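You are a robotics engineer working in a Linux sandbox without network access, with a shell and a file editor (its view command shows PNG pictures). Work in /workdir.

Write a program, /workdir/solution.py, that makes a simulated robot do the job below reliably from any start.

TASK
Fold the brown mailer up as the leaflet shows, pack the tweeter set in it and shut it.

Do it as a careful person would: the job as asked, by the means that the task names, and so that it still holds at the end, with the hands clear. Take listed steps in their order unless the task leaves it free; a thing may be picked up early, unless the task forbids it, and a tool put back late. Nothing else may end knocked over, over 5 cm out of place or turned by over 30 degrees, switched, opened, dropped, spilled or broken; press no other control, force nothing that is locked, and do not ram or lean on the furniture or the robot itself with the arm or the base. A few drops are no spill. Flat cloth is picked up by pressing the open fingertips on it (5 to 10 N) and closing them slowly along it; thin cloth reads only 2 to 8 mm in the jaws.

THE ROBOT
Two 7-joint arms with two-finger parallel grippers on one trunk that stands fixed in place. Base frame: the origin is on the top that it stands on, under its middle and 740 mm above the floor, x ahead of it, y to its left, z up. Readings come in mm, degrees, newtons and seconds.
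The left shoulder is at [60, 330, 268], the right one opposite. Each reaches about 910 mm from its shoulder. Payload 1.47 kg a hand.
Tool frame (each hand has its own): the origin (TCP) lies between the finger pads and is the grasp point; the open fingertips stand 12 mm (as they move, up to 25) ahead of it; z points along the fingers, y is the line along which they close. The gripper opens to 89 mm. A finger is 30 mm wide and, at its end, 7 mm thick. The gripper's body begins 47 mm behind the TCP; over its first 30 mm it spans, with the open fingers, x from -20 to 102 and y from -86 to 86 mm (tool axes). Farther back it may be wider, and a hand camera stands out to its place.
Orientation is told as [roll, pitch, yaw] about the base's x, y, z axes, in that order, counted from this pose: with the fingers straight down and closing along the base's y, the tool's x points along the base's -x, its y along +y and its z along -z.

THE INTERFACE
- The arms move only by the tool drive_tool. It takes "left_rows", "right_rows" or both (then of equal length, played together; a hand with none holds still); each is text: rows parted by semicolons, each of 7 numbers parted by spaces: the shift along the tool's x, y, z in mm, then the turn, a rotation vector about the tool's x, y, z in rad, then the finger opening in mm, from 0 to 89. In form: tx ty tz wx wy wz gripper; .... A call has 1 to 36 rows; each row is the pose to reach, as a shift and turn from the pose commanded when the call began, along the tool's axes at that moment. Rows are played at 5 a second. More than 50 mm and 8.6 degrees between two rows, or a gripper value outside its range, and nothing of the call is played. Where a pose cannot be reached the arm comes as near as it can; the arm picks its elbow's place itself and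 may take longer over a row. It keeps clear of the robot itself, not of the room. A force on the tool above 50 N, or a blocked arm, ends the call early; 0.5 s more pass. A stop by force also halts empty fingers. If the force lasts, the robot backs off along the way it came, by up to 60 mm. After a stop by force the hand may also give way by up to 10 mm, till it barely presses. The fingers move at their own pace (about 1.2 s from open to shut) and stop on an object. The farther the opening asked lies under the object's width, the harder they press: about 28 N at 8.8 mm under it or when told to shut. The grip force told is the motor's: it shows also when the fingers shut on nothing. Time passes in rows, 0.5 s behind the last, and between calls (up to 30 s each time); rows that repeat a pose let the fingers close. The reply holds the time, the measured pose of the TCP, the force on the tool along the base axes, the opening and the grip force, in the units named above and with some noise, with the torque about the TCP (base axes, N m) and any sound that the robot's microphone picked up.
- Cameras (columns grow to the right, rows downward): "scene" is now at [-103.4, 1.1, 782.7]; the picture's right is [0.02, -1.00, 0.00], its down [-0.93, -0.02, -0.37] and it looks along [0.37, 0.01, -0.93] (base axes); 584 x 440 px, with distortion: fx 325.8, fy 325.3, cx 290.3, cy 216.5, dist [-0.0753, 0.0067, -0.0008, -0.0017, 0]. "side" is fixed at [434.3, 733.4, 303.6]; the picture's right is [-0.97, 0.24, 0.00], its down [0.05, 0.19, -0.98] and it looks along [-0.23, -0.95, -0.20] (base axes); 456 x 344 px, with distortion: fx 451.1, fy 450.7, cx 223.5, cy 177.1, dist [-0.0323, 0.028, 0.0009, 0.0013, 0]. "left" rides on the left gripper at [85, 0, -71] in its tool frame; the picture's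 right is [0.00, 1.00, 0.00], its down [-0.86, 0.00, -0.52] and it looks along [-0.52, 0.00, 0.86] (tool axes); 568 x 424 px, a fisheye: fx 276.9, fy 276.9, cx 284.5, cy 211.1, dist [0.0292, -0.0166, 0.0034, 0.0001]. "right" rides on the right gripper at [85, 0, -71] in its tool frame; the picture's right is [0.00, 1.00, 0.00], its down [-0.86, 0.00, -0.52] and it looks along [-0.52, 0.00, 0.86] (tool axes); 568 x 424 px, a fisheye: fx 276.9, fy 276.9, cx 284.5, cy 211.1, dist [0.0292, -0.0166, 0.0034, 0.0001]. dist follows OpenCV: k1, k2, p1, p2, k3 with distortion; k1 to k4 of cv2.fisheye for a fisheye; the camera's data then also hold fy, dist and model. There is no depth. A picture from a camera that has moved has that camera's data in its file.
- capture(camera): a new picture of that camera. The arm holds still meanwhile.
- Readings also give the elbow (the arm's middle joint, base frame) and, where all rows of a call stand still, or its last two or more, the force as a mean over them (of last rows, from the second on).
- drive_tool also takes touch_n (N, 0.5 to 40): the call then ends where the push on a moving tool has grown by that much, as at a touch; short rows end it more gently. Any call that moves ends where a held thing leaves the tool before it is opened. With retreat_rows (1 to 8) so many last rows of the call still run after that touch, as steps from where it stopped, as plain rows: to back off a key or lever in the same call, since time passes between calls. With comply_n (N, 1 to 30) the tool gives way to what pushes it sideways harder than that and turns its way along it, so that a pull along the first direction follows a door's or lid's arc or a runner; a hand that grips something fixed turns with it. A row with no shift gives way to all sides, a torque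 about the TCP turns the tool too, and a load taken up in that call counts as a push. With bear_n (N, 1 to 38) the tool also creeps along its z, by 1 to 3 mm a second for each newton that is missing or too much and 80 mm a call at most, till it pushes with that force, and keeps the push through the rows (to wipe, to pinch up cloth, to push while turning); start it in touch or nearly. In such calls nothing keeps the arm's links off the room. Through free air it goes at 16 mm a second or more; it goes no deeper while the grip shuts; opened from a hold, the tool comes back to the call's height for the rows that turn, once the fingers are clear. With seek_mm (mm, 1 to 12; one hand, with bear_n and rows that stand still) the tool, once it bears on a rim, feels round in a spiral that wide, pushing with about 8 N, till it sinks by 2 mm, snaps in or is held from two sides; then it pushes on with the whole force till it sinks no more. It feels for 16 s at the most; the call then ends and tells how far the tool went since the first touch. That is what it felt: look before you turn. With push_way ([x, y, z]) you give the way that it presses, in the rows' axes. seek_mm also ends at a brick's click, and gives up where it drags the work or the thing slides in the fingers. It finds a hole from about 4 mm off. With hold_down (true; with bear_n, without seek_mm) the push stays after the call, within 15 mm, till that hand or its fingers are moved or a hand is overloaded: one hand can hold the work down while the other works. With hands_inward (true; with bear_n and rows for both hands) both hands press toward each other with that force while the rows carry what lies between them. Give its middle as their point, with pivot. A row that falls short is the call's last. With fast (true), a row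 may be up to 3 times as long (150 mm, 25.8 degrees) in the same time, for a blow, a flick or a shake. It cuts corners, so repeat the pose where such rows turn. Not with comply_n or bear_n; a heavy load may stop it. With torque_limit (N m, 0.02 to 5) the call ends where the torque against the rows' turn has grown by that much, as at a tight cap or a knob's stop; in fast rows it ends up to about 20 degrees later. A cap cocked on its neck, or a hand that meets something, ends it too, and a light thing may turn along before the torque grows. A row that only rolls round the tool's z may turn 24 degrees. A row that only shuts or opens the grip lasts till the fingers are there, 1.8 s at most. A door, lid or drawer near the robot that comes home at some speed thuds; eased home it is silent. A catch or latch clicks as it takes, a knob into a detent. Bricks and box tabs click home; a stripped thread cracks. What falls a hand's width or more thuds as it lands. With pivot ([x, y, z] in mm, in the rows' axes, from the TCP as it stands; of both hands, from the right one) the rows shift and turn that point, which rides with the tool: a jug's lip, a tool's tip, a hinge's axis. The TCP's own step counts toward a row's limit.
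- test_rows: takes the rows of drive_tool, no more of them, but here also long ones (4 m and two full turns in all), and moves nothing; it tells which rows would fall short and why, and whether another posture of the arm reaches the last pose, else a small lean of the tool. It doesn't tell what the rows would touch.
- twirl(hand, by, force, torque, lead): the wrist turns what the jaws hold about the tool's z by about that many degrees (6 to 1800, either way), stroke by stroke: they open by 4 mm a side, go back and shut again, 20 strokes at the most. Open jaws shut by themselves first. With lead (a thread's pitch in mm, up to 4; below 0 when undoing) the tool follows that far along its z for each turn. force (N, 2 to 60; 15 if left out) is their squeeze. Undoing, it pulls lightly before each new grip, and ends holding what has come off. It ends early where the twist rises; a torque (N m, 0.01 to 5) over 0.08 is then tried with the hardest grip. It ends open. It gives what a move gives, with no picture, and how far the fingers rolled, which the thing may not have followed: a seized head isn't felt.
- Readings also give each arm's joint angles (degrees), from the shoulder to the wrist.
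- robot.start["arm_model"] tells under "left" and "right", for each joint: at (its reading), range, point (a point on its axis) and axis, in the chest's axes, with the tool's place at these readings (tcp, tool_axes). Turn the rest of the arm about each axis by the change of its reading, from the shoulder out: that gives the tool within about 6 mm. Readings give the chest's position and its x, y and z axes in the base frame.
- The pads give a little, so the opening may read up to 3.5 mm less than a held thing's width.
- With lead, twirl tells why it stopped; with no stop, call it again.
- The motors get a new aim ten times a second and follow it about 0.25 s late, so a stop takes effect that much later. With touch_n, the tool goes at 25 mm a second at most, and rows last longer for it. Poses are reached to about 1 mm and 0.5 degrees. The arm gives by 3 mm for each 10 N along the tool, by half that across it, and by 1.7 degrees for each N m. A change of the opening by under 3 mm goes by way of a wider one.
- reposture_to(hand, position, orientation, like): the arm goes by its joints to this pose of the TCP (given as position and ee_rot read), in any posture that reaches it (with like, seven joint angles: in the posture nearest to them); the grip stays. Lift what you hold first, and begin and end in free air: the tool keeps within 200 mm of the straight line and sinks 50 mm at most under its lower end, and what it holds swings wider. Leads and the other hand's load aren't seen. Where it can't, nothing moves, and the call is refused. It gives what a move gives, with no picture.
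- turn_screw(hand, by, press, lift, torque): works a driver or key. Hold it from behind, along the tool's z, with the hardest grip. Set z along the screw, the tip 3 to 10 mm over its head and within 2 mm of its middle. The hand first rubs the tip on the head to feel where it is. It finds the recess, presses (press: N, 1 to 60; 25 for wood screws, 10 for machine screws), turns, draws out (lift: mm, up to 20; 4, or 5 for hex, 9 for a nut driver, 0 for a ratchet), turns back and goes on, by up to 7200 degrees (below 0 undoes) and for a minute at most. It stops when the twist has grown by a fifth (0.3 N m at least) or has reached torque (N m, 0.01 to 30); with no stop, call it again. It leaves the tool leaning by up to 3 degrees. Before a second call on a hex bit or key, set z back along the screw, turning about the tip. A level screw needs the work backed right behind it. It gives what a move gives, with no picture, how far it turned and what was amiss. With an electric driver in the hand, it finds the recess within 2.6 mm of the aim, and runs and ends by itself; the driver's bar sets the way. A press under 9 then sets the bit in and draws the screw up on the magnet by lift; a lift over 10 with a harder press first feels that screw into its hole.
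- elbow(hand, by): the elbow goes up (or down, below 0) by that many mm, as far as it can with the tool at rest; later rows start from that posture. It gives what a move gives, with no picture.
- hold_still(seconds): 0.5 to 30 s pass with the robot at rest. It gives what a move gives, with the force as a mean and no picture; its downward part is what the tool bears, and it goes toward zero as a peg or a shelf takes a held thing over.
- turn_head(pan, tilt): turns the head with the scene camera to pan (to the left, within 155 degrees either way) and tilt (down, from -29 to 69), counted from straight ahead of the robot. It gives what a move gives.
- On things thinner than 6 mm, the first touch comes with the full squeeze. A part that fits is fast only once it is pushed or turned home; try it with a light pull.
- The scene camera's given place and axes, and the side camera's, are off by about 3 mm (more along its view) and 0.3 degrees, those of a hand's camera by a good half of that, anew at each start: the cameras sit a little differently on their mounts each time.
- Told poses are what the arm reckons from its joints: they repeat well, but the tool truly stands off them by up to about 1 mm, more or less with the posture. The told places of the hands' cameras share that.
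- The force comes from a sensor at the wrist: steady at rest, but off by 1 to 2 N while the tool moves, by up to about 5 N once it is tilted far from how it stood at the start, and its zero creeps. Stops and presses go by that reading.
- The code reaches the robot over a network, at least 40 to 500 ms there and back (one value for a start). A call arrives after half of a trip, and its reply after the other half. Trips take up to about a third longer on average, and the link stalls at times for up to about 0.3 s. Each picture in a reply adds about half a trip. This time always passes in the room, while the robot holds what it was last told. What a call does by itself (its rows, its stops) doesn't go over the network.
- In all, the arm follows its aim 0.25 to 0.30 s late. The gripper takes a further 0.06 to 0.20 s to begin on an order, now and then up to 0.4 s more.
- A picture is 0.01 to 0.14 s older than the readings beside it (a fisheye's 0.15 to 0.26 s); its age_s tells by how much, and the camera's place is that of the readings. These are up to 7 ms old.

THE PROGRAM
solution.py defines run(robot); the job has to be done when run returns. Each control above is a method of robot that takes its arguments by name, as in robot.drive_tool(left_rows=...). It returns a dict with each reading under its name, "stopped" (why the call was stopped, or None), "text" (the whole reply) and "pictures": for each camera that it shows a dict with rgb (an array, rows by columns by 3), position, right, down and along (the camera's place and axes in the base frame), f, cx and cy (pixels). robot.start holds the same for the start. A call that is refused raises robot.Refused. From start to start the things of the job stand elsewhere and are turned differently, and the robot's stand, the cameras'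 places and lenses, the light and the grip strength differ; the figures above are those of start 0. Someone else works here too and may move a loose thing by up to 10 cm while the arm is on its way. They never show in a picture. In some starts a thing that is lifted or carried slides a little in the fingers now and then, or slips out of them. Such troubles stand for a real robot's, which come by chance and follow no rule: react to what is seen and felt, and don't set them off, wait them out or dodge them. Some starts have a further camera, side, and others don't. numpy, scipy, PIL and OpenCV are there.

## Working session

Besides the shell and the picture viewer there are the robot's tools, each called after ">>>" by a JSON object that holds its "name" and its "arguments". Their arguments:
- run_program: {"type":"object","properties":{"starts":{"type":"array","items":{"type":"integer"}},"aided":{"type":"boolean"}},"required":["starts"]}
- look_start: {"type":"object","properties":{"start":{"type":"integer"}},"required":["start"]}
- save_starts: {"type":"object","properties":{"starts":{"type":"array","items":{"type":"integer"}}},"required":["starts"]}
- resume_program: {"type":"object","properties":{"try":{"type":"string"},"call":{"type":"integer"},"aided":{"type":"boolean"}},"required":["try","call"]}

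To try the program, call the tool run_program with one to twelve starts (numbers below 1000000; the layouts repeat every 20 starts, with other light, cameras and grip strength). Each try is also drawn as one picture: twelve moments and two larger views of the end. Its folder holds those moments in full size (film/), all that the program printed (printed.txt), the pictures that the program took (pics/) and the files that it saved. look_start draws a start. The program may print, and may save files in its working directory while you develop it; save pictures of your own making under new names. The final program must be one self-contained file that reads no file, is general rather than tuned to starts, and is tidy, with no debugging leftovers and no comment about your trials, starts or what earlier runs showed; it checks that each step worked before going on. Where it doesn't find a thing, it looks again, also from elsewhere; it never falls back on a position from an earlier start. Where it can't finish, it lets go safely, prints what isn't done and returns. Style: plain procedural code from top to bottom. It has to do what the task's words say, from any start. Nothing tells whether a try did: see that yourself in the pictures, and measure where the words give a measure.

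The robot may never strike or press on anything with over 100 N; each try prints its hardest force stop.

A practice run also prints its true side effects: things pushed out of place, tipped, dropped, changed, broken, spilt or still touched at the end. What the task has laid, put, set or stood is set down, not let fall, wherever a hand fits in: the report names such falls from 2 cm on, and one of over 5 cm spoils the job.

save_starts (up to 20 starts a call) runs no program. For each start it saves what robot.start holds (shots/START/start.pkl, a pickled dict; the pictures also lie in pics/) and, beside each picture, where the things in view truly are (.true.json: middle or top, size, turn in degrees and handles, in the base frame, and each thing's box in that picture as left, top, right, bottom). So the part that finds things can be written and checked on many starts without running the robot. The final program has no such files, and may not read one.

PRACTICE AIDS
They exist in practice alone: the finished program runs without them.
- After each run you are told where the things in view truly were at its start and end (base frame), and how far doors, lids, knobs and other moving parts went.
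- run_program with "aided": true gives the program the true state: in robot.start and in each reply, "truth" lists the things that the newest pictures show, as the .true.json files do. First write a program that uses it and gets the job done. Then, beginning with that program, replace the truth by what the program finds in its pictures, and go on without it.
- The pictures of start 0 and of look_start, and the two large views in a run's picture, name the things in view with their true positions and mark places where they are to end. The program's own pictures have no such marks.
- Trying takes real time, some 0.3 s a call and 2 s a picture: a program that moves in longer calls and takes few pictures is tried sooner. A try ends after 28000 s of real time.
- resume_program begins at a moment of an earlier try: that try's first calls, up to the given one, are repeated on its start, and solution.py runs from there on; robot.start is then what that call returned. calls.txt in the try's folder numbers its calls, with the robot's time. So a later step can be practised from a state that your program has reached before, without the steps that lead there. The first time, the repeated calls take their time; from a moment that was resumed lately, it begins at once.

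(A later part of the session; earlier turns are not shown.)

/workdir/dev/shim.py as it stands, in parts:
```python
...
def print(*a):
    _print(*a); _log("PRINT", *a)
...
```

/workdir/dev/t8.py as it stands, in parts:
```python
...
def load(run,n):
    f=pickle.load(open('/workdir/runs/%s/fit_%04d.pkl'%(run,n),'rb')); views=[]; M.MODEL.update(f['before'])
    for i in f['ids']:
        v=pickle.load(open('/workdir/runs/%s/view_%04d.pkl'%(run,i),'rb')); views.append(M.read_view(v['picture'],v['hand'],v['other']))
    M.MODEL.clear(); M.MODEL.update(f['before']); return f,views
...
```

```bash
cd /workdir; cat dev/p9.py; cat dev/p3.py; cat dev/rs; cat dev/mk; cat dev/tr
```

```text
# ---------------------------------------------------------------- the job

def step(what, action, done, outcome=None, check=look, tries=3):
    """Do a step till a look at its result shows it done. outcome: the angles that it should leave the hinges at."""
    for _ in range(tries):
        if done():
            return
        try:
            action()
            if outcome:
                look(outcome)
        except (Mishap, BOT["robot"].Refused) as trouble:
            print("%s: %s; trying again" % (what, trouble))
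            for _ in range(3):
                with contextlib.suppress(Mishap, BOT["robot"].Refused):
                    withdraw()
                    check(*(outcome, -40) if outcome else ())
                    break
    if not done():
        raise Unfinished(what)


def begin(robot):
    BOT.update(robot=robot, reading=robot.start, holder=None)
    BOT["aim"] = {hand: (*measured(hand), min(89, max(0, width(hand)))) for hand in HANDS}
    MODEL.update({key: 0.0 for key in PLACE + HINGES})
    MODEL.update({("mount", hand, index): 0.0 for hand in HANDS for index in range(6)})
    ROOM.update({name: np.zeros(table_grid(10).shape[:2], bool) for name in ("table", "free", "seen")},
                awkward=[], balked=[], fixed=[])


def set_out():
    survey()
    ROOM["packer"] = "left" if ROOM["tweeter"][1] > MODEL["y"] else "right"
    step("moving the tweeter set aside", park_tweeter, tweeter_parked, check=check_tweeter, tries=4)
    check_blank()
    step("bringing the blank within reach", slide_blank, lambda: stands_at(FLAT_STATION), check=check_blank, tries=12)
    calibrate()
    size_up_table()


def fold_up(last):
    """The leaflet's steps in their order. last is the side that is rolled last."""
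    step("folding the front wall up", fold_front, lambda: MODEL["front"] > 78,
         {"front": 87, ("front ear", 1): -28, ("front ear", -1): -28})
    step("raising the tuck flap", raise_flap, lambda: MODEL["flap"] > 45, {"flap": 61})
    step("raising the back wall", raise_back, lambda: MODEL["back"] > 45, {"back": 58, "lid": 4, "flap": 2})
    step("setting the back wall upright", lambda: press_back(last), lambda: MODEL["back"] > 80,
         {"back": 88, "lid": 3, "flap": 5, ("back ear", 1): -14, ("back ear", -1): -14})
    for s, (ear, end) in itertools.product((last, -last), (("back ear", 1), ("front ear", -1))):
        step("folding a %s in" % ear, lambda: fold_ear(s, end), lambda: MODEL[ear, s] > 65, {(ear, s): 85})
    for s in (-last, last):
        rolled_up = {("outer", s): 89.5, ("top", s): 80.5, ("inner", s): 98.5, ("back ear", s): 90, ("front ear", s): 90}
        step("rolling a side wall", lambda: roll_side(s), lambda: ROOM.get(("latched", s)) and MODEL["outer", s] > 68,
             rolled_up)
        MODEL.update(rolled_up)
        ROOM["fixed"] += rolled_up
    for s in (last, -last):
        step("folding a wing in", lambda: fold_wing(s), lambda: MODEL["wing", s] > 80, {("wing", s): 95})
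    step("folding the tuck flap", lambda: fold_tuck(-last), lambda: MODEL["flap"] > 35, {"flap": 59, "lid": -22, "back": 83})


def run(robot):
    begin(robot)
    try:
        set_out()
        side = -SIDE[ROOM["packer"]]
        fold_up(side)
        step("packing the tweeter set", lambda: pack_tweeter(side), tweeter_packed, check=check_tweeter, tries=4)
        step("shutting the lid", lambda: shut_lid(side), lambda: MODEL["back"] + MODEL["lid"] > 172,
             {"lid": 93, "back": 87, "flap": 86})
        print("The tweeter set is packed and the mailer is shut.")
    except (Unfinished, Mishap, robot.Refused) as trouble:
        print("Not done: %s, and what follows it." % trouble)
        with contextlib.suppress(Mishap, robot.Refused):
            withdraw()
# ---------------------------------------------------------------- setting the things out

def lookout(hand):
    """The pose from which a hand's camera sees its own half of the table."""
    return np.array([300.0, 240 * SIDE[hand], 300]), upright((1, 0), (12, 0)), 89


def survey():
    """Find the blank and the tweeter set, and map the table; further views follow where one is missing."""
    for hand in freest_first():
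        reposture(hand, lookout(hand))
    drive({hand: [lookout(hand)] * 2 for hand in HANDS})
    views = [capture(hand) for hand in HANDS]
    withdraw()
    for y, camera in ((0, None), (130, (0.5, -1)), (300, (-0.6, 1))):
        for hand in HANDS if camera else ():
            travel(hand, (np.array([320.0, y * SIDE[hand], 300]), upright((camera[0], camera[1] * SIDE[hand])), 89))
        views += [capture(hand) for hand in HANDS]
        ROOM["tweeter"] = find_tweeter(views)
        if ROOM["tweeter"] is not None and find_blank(views) > 0.5:
            note_table(views)
            withdraw()
            return
    raise Unfinished("finding the mailer and the tweeter set")


def elbow_room(hand, pose, frames, balls):
    """How much room a hand has, in a pose that rides in each of many frames; below 0 it doesn't fit."""
    position, tool, _ = pose
    centres = position + np.vstack([balls[:, :3], [0, 0, -247], [100, 0, -247]]) @ tool.T
    x, y = in_frames(centres, frames)
    wrist, camera = x[..., -2] + 1j * y[..., -2], x[..., -1] + 1j * y[..., -1]
    out = wrist - complex(60, 330 * SIDE[hand])
    room = np.minimum(np.abs(out) - 215, 160 - np.abs(np.angle((camera - wrist) / out, deg=True)))
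    for post_x, post_y, radius, height in POSTS:
        low = np.flatnonzero(centres[:-2, 2] - balls[:, 3] < height)
        gaps = np.hypot(x[..., low] - post_x, y[..., low] - post_y) - balls[low, 3]
        room = np.minimum(room, gaps.min(-1, initial=999) - radius - 8)
    return room


def tweeter_grasp(hand, start, routes):
    """The most comfortable hold that takes the tweeter set from start along one of the routes: (point, tool, route)."""
    options = []
    for route, camera, lean, offset in itertools.product(routes, (1, -1), (0, 12, -12, 24, -24, 34, -34), (0, 20, -20)):
        point, tool = np.array([offset, 0, 9 + 15 * abs(sin(lean))]), upright((camera, 0), (lean, 0))
        room = elbow_room(hand, at(point, tool, 57, frame=(0, 0, 0)), np.array([start, *route]), OPEN_HAND).min()
        options.append((min(room, 10) * 3 - abs(lean) / 3 - abs(offset) / 2 - abs(wrap(route[-1][2] - start[2])) / 60,
                        point, tool, route))
    return max(options, key=lambda option: option[0])[1:]


def holding_pose(point, tool, frame, height, opening=35):
    return at(point + height * UP, tool, 57, frame=frame)[:2] + (opening,)


def spot_tweeter(hand, height=30):
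    """Look for the tweeter set under a hand."""
    last = ROOM["tweeter"]
    seen = find_tweeter([capture(hand)], last[:2], 130, height)
    if seen is None:
        raise Mishap("the tweeter set is out of sight")
    seen[2] = last[2] + wrap(2 * (seen[2] - last[2])) / 2
    ROOM["tweeter"] = seen
    return np.linalg.norm(seen - last)


def take_tweeter(hand, routes):
    """Grip the tweeter set after a last look from just above it, and lift it a little. Gives (point, tool, route)."""
    for _ in range(4):
        point, tool, route = tweeter_grasp(hand, ROOM["tweeter"], routes)
        hover = holding_pose(point, tool, ROOM["tweeter"], 75, 82)
        travel(hand, hover, TRAVEL_Z if np.linalg.norm(hover[0] - aim(hand)[0]) > 130 else hover[0][2])
        if spot_tweeter(hand) < 10:
            break
    if go(hand, *[holding_pose(point, tool, ROOM["tweeter"], height, 82) for height in (55, 0)], mm=5, touch_n=6):
        raise Mishap("the fingers came down on the tweeter set")
    grip(hand, 35)
    shift(hand, 10 * UP, mm=5, loaded=True)
    if not carrying(hand):
        raise Mishap("the fingers missed the tweeter set")
    return point, tool, route


def set_down(hand, point, tool, frame, opening):
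    """Lower the held tweeter set till it stands, and let go. Tells whether it got down."""
    ROOM["tweeter"] = np.array(frame)
    floor = holding_pose(point, tool, frame, -4)
    go(hand, floor, mm=4, touch_n=4, loaded=True)
    if aim(hand)[0][2] > floor[0][2] + 24:
        return False
    grip(hand, opening)
    shift(hand, 75 * UP, mm=20)
    return True


def parking_place(hand):
    """A place for the tweeter set on a hand's side, clear of the work and of other things."""
    outline = np.array(list(itertools.product(range(-50, 51, 25), (-25, 0, 25))))
    places = np.array([(x, y * SIDE[hand], 0.0) for y in (345, 375, 405) for x in (240, 225, 210)])
    x, y = in_frames(outline, places)
    beside_tweeter = np.hypot(x - ROOM["tweeter"][0], y - ROOM["tweeter"][1]) < 110
    return places[np.argmax((map_at("table", x, y) | beside_tweeter & (x < ROOM["far edge"])).mean(1))]


def park_tweeter():
    """Move the tweeter set out of the way, just above the table."""
    hand = ROOM["packer"]
    spot = parking_place(hand)
    point, tool, (goal,) = take_tweeter(hand, [[spot], [spot + [0, 0, 180]]])
    go(hand, *flight(hand, aim(hand), holding_pose(point, tool, goal, 10)), mm=20, deg=6, loaded=True)
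    set_down(hand, point, tool, goal, 85)
    spot_tweeter(hand)


def tweeter_parked():
    x, y, yaw = ROOM["tweeter"]
    return y * SIDE[ROOM["packer"]] - 68 * abs(sin(yaw)) > 322 and 190 < x < 270


def check_tweeter():
    """Find the tweeter set again, near its last place or else anywhere."""
    withdraw()
    views = []
    for _ in range(2):
        views += [capture(hand) for hand in HANDS]
        for centre, size in ((ROOM["tweeter"][:2], 130), ((160, 0), 460)):
            seen = find_tweeter(views, centre, size)
            if seen is not None:
                ROOM["tweeter"] = seen
                withdraw()
                return
        for hand in HANDS:
            travel(hand, lookout(hand))
    raise Unfinished("finding the tweeter set again")


def drag_pose(hand, point, height=0):
    """The shut fingers leaning forward, with their lowest corner on a point (x + iy) of the table."""
    tool = upright((0.5, 0.87 * SIDE[hand]), (22, 0))
    return at([point.real, point.imag, height], tool, 0, [*-np.sign(tool[2, :2]) * [15, 7], 0], (0, 0, 0))


def drag_paths(points, frames):
    """The ways of fingers that set out from points (x + iy) and drag the blank through frames, and whether
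    they stay on it. It slips under them on the way, and the more so when it has to turn."""
    def on_blank(point, frame):
        local = (point - complex(*frame[:2])) / np.exp(1j * np.radians(frame[2]))
        x, y = np.abs(local.real), local.imag
        return (x < 74) & (np.abs(y - 78) < 172) | (x < 132) & (np.abs(y) < 78) | (x < 190) & (np.abs(y) < 36)

    path, stays = [points], on_blank(points, frames[0])
    follows = np.interp(abs(frames[-1][2] - frames[0][2]), [8, 30], [0.88, 0.58])
    for a, b in zip(frames, frames[1:]):
        ridden = complex(*b[:2]) + (path[-1] - complex(*a[:2])) * np.exp(1j * np.radians(b[2] - a[2]))
        path.append(path[-1] + (ridden - path[-1]) / follows)
        for share in (0.75, 1.2):
            stays &= on_blank(path[-1], frames[0] + (b - frames[0]) * share)
    return np.array(path), stays


def plan_drag():
    """The fingers' ways for the drag that takes the blank nearest to its station without sweeping into things.
    It takes two hands to turn the blank; where only one reaches it, that one pulls it straight."""
    grid = table_grid(10)
    crowded = cv2.dilate(ROOM["taken"].astype(np.uint8), np.ones((19, 21)), anchor=(7, 9)) > 0
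    x, y, _ = np.moveaxis(grid, -1, 0)
    for hand in HANDS:
        before_mast = x > np.clip(110 - 0.45 * y * SIDE[hand], 60, None)
        ROOM[hand] = (elbow_room(hand, drag_pose(hand, 0j), grid, SHUT_HAND) > 15) & before_mast & ~crowded \
            & (x < ROOM["far edge"] - 15)
    start, outline = place(), np.vstack([points[::3] for points, _ in RIMS.values()])
    ends = np.array([start + (FLAT_STATION - start) * [u, u, v] + [dx, dy, 0] for u in (1, 0.6, 0.3, 0)
                     for v in (1, 0.75, 0.5, 0.35, 0.2, 0) for dx in (0, 40, -40) for dy in (0, 50, -50)])
    frames = start + (ends - start)[:, None] * np.linspace(0, 1.15, 8)[:, None]
    x, y = in_frames(outline, frames)
    swept = (map_at("taken", x, y) | (np.hypot(x - ROOM["tweeter"][0], y - ROOM["tweeter"][1]) < 45)).sum(2)
    overhang = in_frames(np.array([[0, 55]]), ends)[0][:, 0] - max(ROOM["far edge"] - 70, FLAT_STATION[0] + 1)
    cost = np.linalg.norm((ends - FLAT_STATION) * [1, 1, 3], axis=1) + 15 * (swept.max(1) - swept[:, 0])
    cost += 5 * overhang.clip(0) + 1.5 * (140 - ends[:, 0]).clip(0)
    points = (grid[::2, ::2, 0] + 1j * grid[::2, ::2, 1])[(ROOM["left"] | ROOM["right"])[::2, ::2]]
    points = points[np.abs(points[:, None] - ROOM["awkward"]).min(1, initial=999) > 50]
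    straight_pulls = []
    for end in ends[np.argsort(cost)]:
        if np.linalg.norm((end - start) * [1, 1, 3]) < 10:
            continue
        paths, stays = drag_paths(points, np.linspace(start, end, 29))
        left, right = (paths[:, stays & map_at(hand, paths.real, paths.imag).all(0)] for hand in HANDS)
        apart = left[::7, :, None] - right[::7, None]
        room = np.minimum(apart.imag.min(0) - 85, np.abs(apart).min(0) - 175)
        if room.size and room.max() > 0:
            a, b = np.unravel_index((np.minimum(room, 50) - np.abs(apart[0]) / 100).argmax(), room.shape)
            return {"left": left[:, a], "right": right[:, b]}
        if end[2] == start[2]:
            straight_pulls += [{hand: ways[:, np.abs(ways[14] - complex(*(start + end)[:2] / 2)).argmin()]}
                               for hand, ways in zip(HANDS, (left, right)) if ways.size]
    if not straight_pulls:
        raise Unfinished("reaching the blank")
    return straight_pulls[0]


def slide_blank():
    """Press on the flat blank and drag it toward its station, as far as the arms keep clear of the robot."""
    paths, rows = plan_drag(), {}
    ROOM["awkward"] += [path[0] for path in paths.values()]
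    for hand, path in paths.items():
        travel(hand, drag_pose(hand, path[0], 14), 190)
        go(hand, drag_pose(hand, path[0], -2), mm=2, touch_n=2)
        position, tool, _ = aim(hand)
        rows[hand] = [(position + [way.real, way.imag, 0], tool, 0) for way in np.pad(path - path[0], (5, 1), "edge")]
    trial = BOT["robot"].test_rows(**{hand + "_rows": rows_text(hand, rows[hand]) for hand in rows})
    count = min([36] + [int(row) - 3 for row in re.findall(r"fall short: row (\d+)", trial["text"])])
    if count > 10:
        BOT["reading"] = BOT["robot"].drive_tool(
            **{hand + "_rows": rows_text(hand, rows[hand][:count]) for hand in rows}, bear_n=9)
        del ROOM["awkward"][-len(paths):]
    for hand in paths:
        set_aim(hand, *measured(hand))
    drive({hand: [moved(aim(hand), 25 * UP)] for hand in paths}, mm=8)
    check_blank()


def check_blank():
    withdraw()
    views = [capture(hand) for hand in HANDS]
    if find_blank(views) < 0.5:
        survey()
    note_table(views)
    return views


def size_up_table():
    """Note how near things stand ahead, and how far from the robot the box can be worked on."""
    x, y, _ = np.moveaxis(table_grid(10), -1, 0)
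    ROOM["ahead"] = x[ROOM["taken"] & (x > 300) & (np.abs(y) < 200)].min(initial=999)
    ROOM["work x"] = np.clip(min(ROOM["far edge"] - 60, ROOM["ahead"] - 190), 230, 270)


def calibrate():
    """Work out how the hand cameras sit on their mounts, from views of the flat blank from several sides."""
    for _ in range(3):
        views = check_blank()
        for hand in HANDS:
            for x, y, camera in ((275, 30 * SIDE[hand] - 40, (1, 0)), (215, 40 * SIDE[hand] - 40, (-1, 0))):
                travel(hand, (np.array([x, y, 280.0]), upright(camera), 89))
                views.append(capture(hand))
            rest(hand)
        start = {**MODEL, **{key: 0.0 for key in MODEL if key[0] == "mount"}}
        spread = {key: 2.5 if key[2] < 3 else 0.25 for key in MODEL if key[0] == "mount"}
        if refine(views, {**spread, "x": 10, "y": 10, "yaw": 4}, start) > 0.8:
            return
        MODEL.update(start)


#!/usr/bin/env python3
# dev/rs RUN STEP [extra.py]: build a solution.py that goes on from that step; prints the call number
import sys,pickle,base64,zlib,os
raw=open('/workdir/runs/%s/state_%02d.pkl'%(sys.argv[1],int(sys.argv[2])),'rb').read()
x='import base64,zlib\n_RESUME=pickle.loads(zlib.decompress(base64.b64decode(%r)))\n'%base64.b64encode(zlib.compress(raw))
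x+=''.join(open(f).read() for f in sys.argv[3:])
open('/workdir/dev/xr.py','w').write(x); os.system('/workdir/dev/mk dev/xr.py'); print('call',pickle.loads(raw)['n'])
#!/bin/sh
cd /workdir; cat dev/p[0-9].py > dev/main.py; cat dev/main.py dev/shim.py $1 > solution.py; python3 -m py_compile solution.py
#!/bin/sh
# dev/tr RUN FROM TO [width]
awk -v a=$2 -v b=$3 '{n=substr($1,2)+0} n>=a&&n<=b' /workdir/runs/$1/trace.txt | cut -c1-${4:-230}
```

```bash
cd /workdir; cat dev/shim.py | head -120; ls runs | tail -20; grep -n "rolling" runs/067_start114/log.txt runs/067_start114/trace.txt | head -20
```

```text
# ======== development shim ========
import pickle, time, traceback
np.set_printoptions(suppress=True, precision=1, linewidth=200)
_LOG = open("log.txt", "w"); _TR = open("trace.txt", "w")
_T = {}; _N = [0]; _VIEWS = {}
_NAMES = {"front": "front wall", "back": "back wall", "lid": "lid", "flap": "tuck flap"}
_SHORT = {"front": "FW", "back": "BW", "lid": "LID", "flap": "TF"}
for _s, _w in ((1, "right"), (-1, "left")):
    for _k, _n, _a in (("front ear", "front ear", "fe"), ("back ear", "back ear", "be"), ("outer", "outer wall", "o"), ("top", "wall top", "t"), ("inner", "inner wall", "i"), ("wing", "lid wing", "w")):
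        _NAMES[_k, _s] = _w + " " + _n; _SHORT[_k, _s] = _w[0] + _a
def _log(*a):
    _LOG.write("#%d %.0f " % (_N[0], BOT.get("reading", {}).get("t", 0)) + " ".join(str(x) for x in a) + "\n"); _LOG.flush()
def _truth():
    m = _T.get("brown mailer"); o = {}
    if m: o.update(x=m["centre"][0], y=m["centre"][1], yaw=m["yaw"], tilt=m["tilt"])
    for k, n in _NAMES.items():
        if "brown mailer " + n in _T: o[k] = _T["brown mailer " + n]["now"]
    return o
_last = {}
def _changes():
    t = _truth(); o = ""
    if "x" in t:
        m = (t["x"], t["y"], t["yaw"], t["tilt"])
        if _last.get("M") != m: o += " M=%g,%g,%g" % m[:3] + (" tilt%g" % m[3] if m[3] else ""); _last["M"] = m
    w = _T.get("tweeter set")
    if w:
        m = (*w["centre"], w["yaw"], w["tilt"])
        if _last.get("W") != m: o += " TW=%g,%g,%g,%g tilt%g" % m; _last["W"] = m
    for k in _NAMES:
        if k in t and abs(t[k] - _last.get(k, 0)) >= 1.5: o += " %s=%.0f" % (_SHORT[k], t[k]); _last[k] = t[k]
    return o
class _Proxy:
    def __init__(self, robot):
        self._r = robot; self.start = robot.start; self.Refused = robot.Refused; self._note(robot.start)
    def _note(self, r):
        for t in r.get("truth") or []: _T[t["name"]] = t
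    def __getattr__(self, name):
        f = getattr(self._r, name)
        def call(**kw):
            try: r = f(**kw)
            except self.Refused as e:
                _TR.write("#%d REFUSED %s %s\n" % (_N[0], name, str(e)[:150])); raise
            _N[0] += 1; self._note(r)
            import sys
            fr = sys._getframe(1); who = []
            while fr and len(who) < 2:
                n = fr.f_code.co_name
                if n not in ("drive", "go", "shift", "grip", "wrapped", "<listcomp>", "<lambda>", "step", "run", "_run", "wait"): who.append(n)
                fr = fr.f_back
            o = "#%d %s %s" % (_N[0], r.get("t", ""), "<".join(who))
            if name == "test_rows": o += " " + r["text"][:300].replace("\n", " | ")
            if "left_position" in r and "yaw" in MODEL:
                old = BOT["reading"]; BOT["reading"] = r
                for h in HANDS:
                    if h + "_rows" in kw or kw.get("hand") == h or (name == "hold_still" and measured(h)[0][2] < 250):
                        o += " %s%s F%s g%.0f" % (h[0].upper(), fingertips(h), force(h), width(h))
                        if r["stopped"] and "as much as" not in r["stopped"] or name == "reposture_to" or who[0] in ("come_in", "swing"): o += " q" + str(np.round(r[h + "_joint angles"]).astype(int))
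                        if h == "right" and r["right_elbow"][1] < -490: o += " ELBOW%.0f" % r["right_elbow"][1]
                BOT["reading"] = old
                o += "".join(" !" + l[:150] for l in r["text"].split("\n") if l.startswith("heard") or "out of reach" in l)
                if r["stopped"]: o += " TOUCH" if "as much as was asked" in r["stopped"] else " STOP " + r["stopped"][:95]
            _TR.write(" ".join((o + " |" + _changes()).split()).replace("[ ", "[") + "\n"); _TR.flush()
            return r
        return call
def _versus():
    t = _truth(); o = "model %s" % place()
    if "x" in t: o += " err %s" % np.array([MODEL["x"] - t["x"], MODEL["y"] - t["y"], wrap(MODEL["yaw"] - t["yaw"])])
    return o + "".join(" %s=%.0f/%s" % (_SHORT[k], MODEL[k], "%.0f" % t[k] if k in t else "?") for k in _NAMES if abs(MODEL[k]) > 2.5 and abs(MODEL[k] - t.get(k, 999)) > 2.5 or abs(MODEL[k] - t.get(k, MODEL[k])) > 4)
def _wrap(name, after):
    f = globals()[name]
    def wrapped(*a, **kw):
        before = dict(MODEL); t0 = time.process_time(); r = f(*a, **kw); after(r, a, kw, before, time.process_time() - t0); return r
    globals()[name] = wrapped
def _save_view(r, a, kw, before, dt):
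    r["id"] = _N[0]
    with open("view_%04d.pkl" % _N[0], "wb") as f:
        pickle.dump(dict(picture={k: v for k, v in r.items() if k not in ("white", "brown", "table", "known", "behind", "vote", "sure")}, hand=a[0], other=measured(OTHER[a[0]]), model=before, truth=_truth(), tweeter=_T.get("tweeter set")), f)
_Q = []
_wrap("capture", _save_view)
_wrap("refine", lambda r, a, kw, b, dt: _Q.append(round(float(r), 2)))
def _seen(tag):
    def after(r, a, kw, b, dt):
        _log(tag, "q", _Q[:], "%.1fs" % dt, _versus()); _Q.clear()
    return after
_wrap("find_blank", _seen("blank"))
_ASSIST = False
def _looked(r, a, kw, b, dt):
    with open("fit_%04d.pkl" % _N[0], "wb") as f: pickle.dump(dict(ids=[v["id"] for v in a[0]], outcome=a[1], before=b, after=dict(MODEL), truth=_truth()), f)
    _seen("fit" + "".join(v["hand"][0].upper() for v in a[0]))(r, a, kw, b, dt)
    t = _truth()
    if _ASSIST and "x" in t:
        if np.hypot(MODEL["x"] - t["x"], MODEL["y"] - t["y"]) > 4 or any(abs(MODEL[k] - t[k]) > 10 for k in _NAMES if k in t):
            _log("ASSIST"); MODEL.update({k: v for k, v in t.items() if k != "tilt"})
_wrap("fit", _looked)
_wrap("calibrate", lambda *x: (_seen("calib")(*x), _log(np.array([[MODEL["mount", h, i] * (1 if i < 3 else 10) for i in range(6)] for h in HANDS]).ravel())))
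_wrap("size_up_table", lambda r, *x: _log("work x", ROOM["work x"], "ahead", ROOM["ahead"], "far edge", ROOM["far edge"]))
_S = []
_wrap("match_tweeter", lambda r, a, kw, b, dt: _S.append(round(float(r[0]), 2)))
def _tw(r, a, kw, b, dt):
    w = _T.get("tweeter set")
    _log("tweeter", _S[:], "%.1fs" % dt, r, "" if r is None or not w else "err %s" % np.array([r[0] - w["centre"][0], r[1] - w["centre"][1], wrap(2 * (r[2] - w["yaw"])) / 2])); _S.clear()
_wrap("find_tweeter", _tw)
_wrap("plan_drag", lambda r, a, kw, b, dt: _log("drag", *[h[0] + str(np.round(r[h][[0, -1]])) for h in r], "to", _E[-1], "%.1fs" % dt))
_E = []
_wrap("drag_paths", lambda r, a, kw, b, dt: _E.append(a[1][-1]))
_wrap("tweeter_grasp", lambda r, a, kw, b, dt: _log("grasp", r[0], r[1][:, 2], "cam", r[1][:, 0], r[2]))
_print = print
def print(*a):
    _print(*a); _log("PRINT", *a)
_RESUME = None; _STEP = [0]
def _skipping(): return _RESUME is not None and _STEP[0] < _RESUME["step"]
def _restore():
    MODEL.update(_RESUME["MODEL"]); ROOM.update(_RESUME["ROOM"]); BOT.update(aim=dict(_RESUME["aim"]), holder=_RESUME["holder"]); _N[0] = _RESUME["n"]
def _skippable(name):
    f = globals()[name]
    def wrapped(*a, **kw):
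        if _skipping(): _restore()
        else: return f(*a, **kw)
062_start19
063_start10
064_start10
065_start10
066_start10
066_start15
066_start16
066_start3
067_start100
067_start101
067_start102
067_start104
067_start106
067_start108
067_start109
067_start111
067_start113
067_start114
067_start117
067_start118
runs/067_start114/log.txt:46:#414 894 == STEP 11 rolling a side wall
runs/067_start114/log.txt:53:#540 1161 == STEP 12 rolling a side wall
runs/067_start114/trace.txt:425:#414 == STEP 11 rolling a side wall
runs/067_start114/trace.txt:552:#540 == STEP 12 rolling a side wall
```

```bash
cd /workdir; dev/tr 067_start114 445 542 200 | grep -v "capture\|lift_elbow\|fly<" | cut -c1-190; sed -n 44,62p runs/067_start114/log.txt | cut -c1-250
```

```text
#445 956.5 lift<lift_side R[215.2 0.1 27.4] F[5.2 1.1 1.7] g0 | ro=2 rt=18 ri=10
#446 958.4 lift<lift_side R[204.9 0.1 48.2] F[4.3 0.8 1.9] g0 | M=268,48,-90 ro=10 rt=22 ri=13
#447 960.6 lift<lift_side R[184.9 0.4 72.1] F[2. 0.6 1.1] g0 | ro=24 rt=29
#448 963.0 lift<lift_side R[156.1 0.2 90.3] F[1.5 0.1 0.9] g0 | ro=42 rt=34 ri=11
#449 967.5 lift_side<roll_side R[68.4 -11.4 60.7] F[1.9 -0.1 2.6] g0 | rfe=90 ro=90 rt=72
#450 971.1 lift_side<roll_side R[93.7 -11.2 55.2] F[0.3 -0.1 2.8] g38 | M=268,47,-90 rfe=88 ro=81 rt=82 ri=9
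#451 976.1 roll_side<fold_up R[89.1 -11.3 10.5] F[-1. -0.1 2.5] g35 | ro=89 rt=98 ri=61
#452 977.8 bear<roll_side L[-61.9 -10.1 5.1] F[0.5 2.1 13.7] g33 |
#453 981.0 roll_side<fold_up R[96.4 -11.4 23.7] F[-2.5 0.4 -2. ] g11 q[23 -4 32 156 5 27 -130] STOP stopped in row 11 (right hand): the held thing left the tool; the commanded pose is now th
#454 982.0 roll_side<fold_up R[97. -11.8 25.8] F[-9.8 -0.1 -3.4] g11 | M=268,42,-90 tilt2
#455 983.9 roll_side<fold_up R[97.2 -12. 25.4] F[-5. 0.6 0.3] g10 | ri=110
#456 985.1 roll_side<fold_up R[96.9 -11.8 20.2] F[-3. -0.8 0.6] g9 | M=268,43,-90
#457 986.4 roll_side<fold_up R[96.7 -11.7 19.8] F[0.9 -3.1 9.2] g9 | rt=71 ri=109
#458 988.3 roll_side<fold_up R[96.7 -11.7 19.9] F[0.2 0.2 0.4] g30 | rt=75 ri=104
#459 989.6 roll_side<fold_up R[96.8 -11.7 77.2] F[-0.1 0.5 0.4] g30 |
#463 999.6 reposture<travel R[334.6 29.9 267.9] F[0.1 -0.1 0.5] g89 q[-29 -55 25 146 20 86 76] |
#466 1003.5 release<withdraw L[-62.9 -9.5 17.3] F[-0.1 -0.6 -0.5] g32 | M=267,44,-90 rt=77 ri=102
#467 1004.7 release<withdraw L[-67.3 -9.8 42.4] F[-0.3 -0.6 -0.8] g32 |
#468 1006.8 release<withdraw L[-67.6 -9.9 246. ] F[-0.5 -0.6 -0.6] g32 |
#471 1015.0 come_in<hold_down L[-58. -10.5 14.2] F[-0.2 -0.5 -0.2] g32 q[0 -15 55 166 53 23 97] |
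#472 1017.0 hold_down<hold_base L[-58.2 -10.3 5.9] F[-0.2 -0.7 -0.2] g32 TOUCH | M=268,44,-90
#473 1018.6 bear<hold_down L[-58.1 -10. 5.4] F[-2.7 -1.7 9.6] g32 |
#474 1020.3 bear<hold_down L[-58.1 -9.6 5.4] F[-1.1 -2.3 17.7] g33 |
#475 1021.9 bear<hold_down L[-58. -9.7 5. ] F[-3.1 -3.4 27.3] g34 |
#476 1023.6 bear<hold_down L[-58. -9.6 5.1] F[-0. -3.8 28.5] g34 |
#477 1025.2 bear<hold_down L[-57.9 -10.3 5.3] F[-0.3 -1.4 27.5] g34 |
#478 1030.4 reposture<travel R[332.5 31. 268.1] F[0.3 -0.2 0.8] g89 q[-6 -49 11 147 8 82 -143] |
#482 1040.6 reposture<travel R[332.2 31.1 268.1] F[0.2 -0.2 0.4] g89 q[-28 -55 25 146 20 86 76] |
#485 1047.4 reposture<travel R[333.1 31.3 268. ] F[0.4 -0.2 0.4] g89 q[-13 -50 15 146 12 83 -138] |
#488 1054.8 come_in<roll_side R[87. -11.2 19.8] F[0.3 0.1 0.4] g52 q[-8 -1 64 154 2 26 -126] |
#489 1056.3 roll_side<fold_up R[89.1 -11.4 10.4] F[0.2 -0.1 0.6] g34 |
#490 1058.0 bear<roll_side L[-57.7 -10.8 5.6] F[0.5 1.9 13.5] g33 |
#491 1060.9 roll_side<fold_up R[97.2 -11.9 25.3] F[-10.9 -0.5 -5.1] g12 | M=267,41,-90 tilt2
#492 1062.3 roll_side<fold_up R[96.5 -12.3 25.9] F[-5.6 -0.1 0.3] g10 | M=267,40,-90 tilt2
#493 1063.9 roll_side<fold_up R[96.5 -11.5 20. ] F[-2.4 -0.6 0.8] g10 | M=267,41,-90 rt=79
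#494 1065.2 roll_side<fold_up R[96.2 -11.4 19.8] F[3.9 -6.3 18.3] g10 | ro=90
#495 1066.8 roll_side<fold_up R[96.3 -11.5 19.9] F[0.3 -0.1 0.5] g30 | ri=99
#496 1068.1 roll_side<fold_up R[97.4 -11.6 76.1] F[0.2 0.2 0.6] g30 |
#500 1078.5 reposture<travel R[332.8 30.6 267.8] F[0.1 -0. 0.4] g89 q[-28 -55 25 146 20 86 76] | M=267,42,-90
#503 1082.1 release<withdraw L[-60.3 -11.1 8.6] F[0.2 -0.5 -0.7] g32 q[0 -13 56 166 52 20 97] STOP stopped in row 5 (left hand): the held thing left the tool; the commanded pose is now the m
#504 1083.2 release<withdraw L[-60.1 -11.3 19.3] F[-0.4 0. -0.5] g32 |
#505 1084.4 release<withdraw L[-64.3 -11.1 44.3] F[-0. -0.6 -1. ] g32 |
#506 1086.5 release<withdraw L[-64.6 -11.7 247.8] F[-0.1 -0.5 -0.6] g32 |
#509 1094.9 come_in<hold_down L[-58.9 -11.6 13.3] F[0.1 -0.6 -0.5] g32 q[0 -15 56 166 52 22 97] |
#510 1096.8 hold_down<hold_base L[-58.6 -11.1 5.9] F[0.2 -0.7 0.2] g32 TOUCH |
#511 1099.0 bear<hold_down L[-57.8 -10.3 5. ] F[-1. -0.5 5.4] g32 |
#512 1100.7 bear<hold_down L[-57.6 -9.9 4.6] F[-2.2 -3.7 19.9] g34 |
#513 1102.9 bear<hold_down L[-57.6 -10. 4.5] F[-0.8 -5.2 27.5] g35 |
#514 1104.5 bear<hold_down L[-57.6 -10.5 4.3] F[-2.3 -1.8 28.4] g35 |
#515 1106.2 bear<hold_down L[-57.7 -10.4 4.3] F[-0.4 -1.6 28.1] g35 | FW=87
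#516 1111.3 reposture<travel R[329. 30.7 267.9] F[0.4 -0. 0.7] g89 q[-6 -49 11 147 8 82 -142] |
#520 1121.8 reposture<travel R[328.8 30.4 268.3] F[0.2 -0.4 0.5] g89 q[-28 -55 25 146 20 86 76] |
#523 1128.6 reposture<travel R[330.4 30.7 267.8] F[0.2 -0.1 0.6] g89 q[-13 -50 15 147 12 83 -139] |
#526 1135.9 come_in<roll_side R[86.3 -11.4 20.7] F[0.3 0.1 0.7] g52 q[-11 -3 67 155 5 26 -129] |
#527 1137.4 roll_side<fold_up R[89. -11.3 10.4] F[0.3 -0. 0.7] g34 |
#528 1139.1 bear<roll_side L[-56.6 -11.4 5. ] F[2.1 1.9 12.8] g33 |
#529 1141.9 roll_side<fold_up R[97.2 -11.7 25.5] F[-10.6 -0.3 -4.5] g12 | M=267,38,-89 tilt2 ri=101
#530 1143.7 roll_side<fold_up R[96.6 -12.5 25.6] F[-5.9 -0.3 0.6] g10 | M=266,38,-90 tilt2
#531 1145.0 roll_side<fold_up R[96.3 -12. 20.2] F[-3.1 -0.4 0.6] g10 | M=267,38,-89
#532 1146.3 roll_side<fold_up R[95.9 -11.6 19.9] F[3.8 -6. 16.7] g10 !heard: click, click | M=267,39,-89
#533 1148.2 roll_side<fold_up R[95.9 -11.6 20. ] F[0.3 -0. 0.6] g30 | ri=99
#534 1149.4 roll_side<fold_up R[96.8 -11.4 76.4] F[0.5 -0.3 0.6] g30 |
#538 1159.7 reposture<travel R[330.1 31.1 268.1] F[0.4 -0.1 0.4] g89 q[-28 -55 25 146 20 86 76] | M=267,40,-89
#540 == STEP 12 rolling a side wall
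#541 1163.4 release<withdraw L[-59.3 -11.8 7.7] F[0.1 -0.9 0. ] g32 q[0 -12 57 166 52 20 97] STOP stopped in row 5 (left hand): the held thing left the tool; the commanded pose is now the me
#542 1164.7 release<withdraw L[-57.1 -10.2 18.7] F[-0.1 -0.5 -0.8] g32 |
#400 856 == STEP 10 folding a front ear in
#414 894 fitRR q [0.85] 0.3s model [268.9  45.6 -90. ] err [-0.1 -1.4 -0. ] FW=91/86 rbe=85/89 lfe=84/87 lbe=82/90
#414 894 == STEP 11 rolling a side wall
#427 926 fitRR q [0.87] 0.1s model [268.8  45.2 -89.9] err [-0.2 -1.8  0.1] FW=92/87 rbe=85/89 lfe=84/87 lbe=82/90
#465 1001 fitRR q [0.9] 0.6s model [267.4  42.5 -89.8] err [-0.6 -1.5  0.2] FW=92/87 rfe=85/90 rt=89/77 lfe=84/87 lbe=82/90
#484 1042 fitRR q [0.9] 0.1s model [267.7  42.9 -89.8] err [-0.3 -1.1  0.2] FW=92/87 rfe=85/90 rt=89/78 lfe=84/87 lbe=82/90
#502 1080 fitRR q [0.89] 0.5s model [267.3  39.1 -89.7] err [ 0.3 -2.9  0.3] FW=92/87 rfe=85/90 lfe=84/87 lbe=82/90
#522 1123 fitRR q [0.9] 0.1s model [267.2  40.1 -89.7] err [ 0.2 -1.9 -0.7] FW=92/87 rfe=85/90 lfe=84/87 lbe=82/90
#540 1161 fitRR q [0.94] 0.5s model [266.4  38.5 -89.5] err [-0.6 -1.5 -0.5] FW=92/87 rfe=85/90 rt=89/80 lfe=84/87 lbe=82/90
#540 1161 == STEP 12 rolling a side wall
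#576 1236 fitLL q [0.91] 0.1s model [270.4 -46.2 -90.2] err [-0.6  1.8 -0.2] lfe=84/87 lbe=82/90
#589 1268 fitLL q [0.92] 0.1s model [270.4 -45.9 -90.2] err [-0.6  2.1 -0.2] lfe=84/87 lbe=82/90
#625 1341 fitLL q [0.93] 0.5s model [269.2 -42.7 -90.2] err [-0.8  2.3 -0.2] lfe=86/90 lbe=85/90 lt=80/77 li=98/102
#643 1381 fitLL q [0.93] 0.1s model [269.6 -43.4 -90.1] err [-0.4  1.6 -0.1] lfe=86/90 lbe=85/90 lt=80/78 li=98/101
#661 1418 fitLL q [0.93] 0.6s model [268.8 -40.8 -90. ] err [-1.2  1.2  0. ] lfe=86/90 lt=89/80
#681 1460 fitLL q [0.92] 0.1s model [268.9 -41.5 -89.8] err [-1.1  1.5  0.2] lfe=85/90 lt=89/80
#699 1498 fitLL q [0.94] 0.9s model [268.4 -39.4 -90.1] err [-0.6  1.6 -0.1] lfe=85/90 lbe=84/90 lo=87/90 lt=88/80
#699 1498 == STEP 13 folding a wing in
#717 1536 fitLL q [0.92] 0.1s model [269.8 -39.4 -90. ] err [-0.2  1.6 -0. ]
```

```bash
cd /workdir; grep -h "blocked" runs/067_start*/trace.txt | cut -c1-330; grep -h "drag" runs/067_start114/log.txt runs/067_start117/log.txt | cut -c1-200; grep -h "slide_blank" runs/067_start*/trace.txt | grep "STOP" | cut -c1-330; cat dev/t6.py; python3 - <<'E'
import pickle
s=pickle.load(open('/workdir/shots/0/start.pkl','rb'))
for j in s['arm_model']['right']['joints'] if 'joints' in s['arm_model']['right'] else [s['arm_model']['right']]: print(j)
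E
```

```text
#36 69.4 slide_blank<set_out L[37.5 8.5 24.5] F[0.1 -0.1 -0.9] g0 q[-71 -38 118 120 53 71 78] R[-126.4 110.5 21.6] F[-0.5 0.1 0.7] g0 q[15 -33 53 171 55 59 81] STOP stopped in row 4 (right hand): the arm was blocked (arm near the robot's body); the commanded p |
#38 73.8 slide_blank<set_out L[-15.6 -0.8 6.2] F[0. 0.6 3.6] g0 q[8 27 47 129 -4 45 119] R[-90.8 131.4 11.2] F[0.2 -0.2 -0.3] g0 q[8 -26 62 168 63 52 80] STOP stopped in row 35 (right hand): the arm was blocked (hand on something outside); the commanded | M=291,-125,50
#27 45 drag l[140. +0.j 280.-38.j] r[280.-140.j 111.-149.j] to [ 213.9 -133.3    0. ] 0.0s
#47 86 drag l[220.-20.j 221.+87.j] r[360.-200.j 110.-115.j] to [ 208. -145.    0.] 0.0s
#66 124 drag l[200.+20.j 148. -3.j] r[360.-140.j 192.-225.j] to [ 208. -145.    0.] 0.0s
#83 158 drag l[140.-40.j 147.-29.j] r[300.-200.j 247.-232.j] to [ 208. -145.    0.] 0.0s
#100 194 drag l[140.-40.j 140.-48.j] r[300.-200.j 273.-231.j] to [ 208. -145.    0.] 0.0s
#29 50 drag l[140.+40.j 252.-29.j] r[280. -80.j  89.-126.j] to [208. -95.  21.] 0.1s
#49 90 drag l[140.-20.j 257.+42.j] r[300.-180.j 103.-129.j] to [ 208. -145.    0.] 0.0s
#69 129 drag l[200.+20.j 146.+44.j] r[360.-140.j 219.-170.j] to [ 208. -145.    0.] 0.0s
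#86 164 drag l[140.-40.j 136.-40.j] r[300.-200.j 265.-226.j] to [ 208. -145.    0.] 0.0s
#103 200 drag l[140.-40.j 141.-39.j] r[300.-200.j 283.-216.j] to [ 208. -145.    0.] 0.0s
#53 105.8 slide_blank<set_out L[106.6 6.7 7.3] F[-0.4 -1.4 1.5] g3 q[14 35 43 117 -6 50 121] R[-53.9 37.3 6.8] F[-0.8 -0.5 1.3] g0 q[2 -22 40 172 36 50 70] STOP stopped in row 31 (left hand): the force on the tool passed its limit at 50 N (the readings are | M=236,-160,33
#37 67.6 slide_blank<set_out L[77.9 12.8 7.2] F[-0.3 0.9 2.1] g0 q[7 23 50 136 1 42 118] R[-82. -60.9 6.7] F[0.2 0.2 2.4] g0 q[-15 -18 52 166 34 50 67] STOP stopped in row 18 (right hand): the force on the tool passed its limit at 50 N (the readings ar | M=216,-115,43
#36 69.4 slide_blank<set_out L[37.5 8.5 24.5] F[0.1 -0.1 -0.9] g0 q[-71 -38 118 120 53 71 78] R[-126.4 110.5 21.6] F[-0.5 0.1 0.7] g0 q[15 -33 53 171 55 59 81] STOP stopped in row 4 (right hand): the arm was blocked (arm near the robot's body); the commanded p |
#38 73.8 slide_blank<set_out L[-15.6 -0.8 6.2] F[0. 0.6 3.6] g0 q[8 27 47 129 -4 45 119] R[-90.8 131.4 11.2] F[0.2 -0.2 -0.3] g0 q[8 -26 62 168 63 52 80] STOP stopped in row 35 (right hand): the arm was blocked (hand on something outside); the commanded | M=291,-125,50
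import sys,pickle,json,time; sys.path.insert(0,'dev')
import main as m, numpy as np
np.set_printoptions(suppress=True,precision=0,linewidth=200)
EDGE={19:280,**{k:330 for k in (1,2,3,10,12,13)},15:600,16:600}
E=[]; dp=m.drag_paths
def w(p,f): E.append(f[-1]); return dp(p,f)
m.drag_paths=w
for s in range(20):
  for k in map(float,sys.argv[1:]):
    st=pickle.load(open('shots/%d/start.pkl'%s,'rb'))
    class R: start=st
    m.begin(R)
    TT={t['name']:t for t in json.load(open('shots/%d/pics/000_scene.true.json'%s))['things']}; T=TT['brown mailer']
    m.ROOM['tweeter']=np.array([240,345*np.sign(TT['tweeter set']['centre'][1]-T['centre'][1]) if 'tweeter set' in TT else 345,0])
    m.MODEL.update(x=T['centre'][0],y=T['centre'][1],yaw=T['yaw']); m.ROOM['taken']=np.zeros_like(m.ROOM['free']); m.ROOM['far edge']=EDGE.get(s,375)
    if s in(15,16):
        g=m.table_grid(10); m.ROOM['taken']=((g[...,0]>355)&(g[...,1]>-65))|(np.hypot(g[...,0]-435,g[...,1]+270)<55)
    o='%d %s'%(s,m.place()); t0=time.time()
    for i in range(12):
        if m.stands_at(m.FLAT_STATION): break
        try: c=m.plan_drag()
        except m.Unfinished: o+=' FAIL'; break
        e=m.place()+(E[-1]-m.place())*k
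        if len(c)==1: p=list(c.values())[0]; d=(p[-1]-p[0])*0.85*k; e=m.place()+[d.real,d.imag,0]; o+=' ONE'+str(p[[0,-1]])
        0; o+=' %s'%e; m.MODEL.update(zip(m.PLACE,e))
    print(' '.join(o.split()),'%.1fs'%(time.time()-t0))
{'at': [-61.25, -23.99, 46.22, 120.54, 17.51, 77.18, 158.36], 'range': [[-175.0, 175.0], [-116.0, 118.0], [-175.0, 175.0], [-3.0, 181.0], [-175.0, 175.0], [-95.0, 178.0], [-175.0, 175.0]], 'point': [[60.0, -330.0, 0.0], [60.0, -330.0, 0.0], [2.7, -225.5, 267.7], [51.9, -236.4, 282.5], [386.2, -343.8, 278.5], [386.2, -343.8, 278.5], [456.8, -371.8, 181.5]], 'axis': [[0.0, 0.0, 1.0], [0.8767, 0.481, 0.0], [-0.1956, 0.3565, 0.9136], [0.2892, 0.9111, -0.2936], [0.9064, -0.3593, -0.222], [0.3684, 0.9297, -0.0002], [-0.0002, -0.0001, -1.0]], 'slides': [False, False, False, False, False, False, False], 'tcp': [456.8, -371.9, 31.7], 'tool_axes': [[-1.0, -0.0004, 0.0002], [-0.0004, 1.0, -0.0001], [-0.0002, -0.0001, -1.0]]}
```

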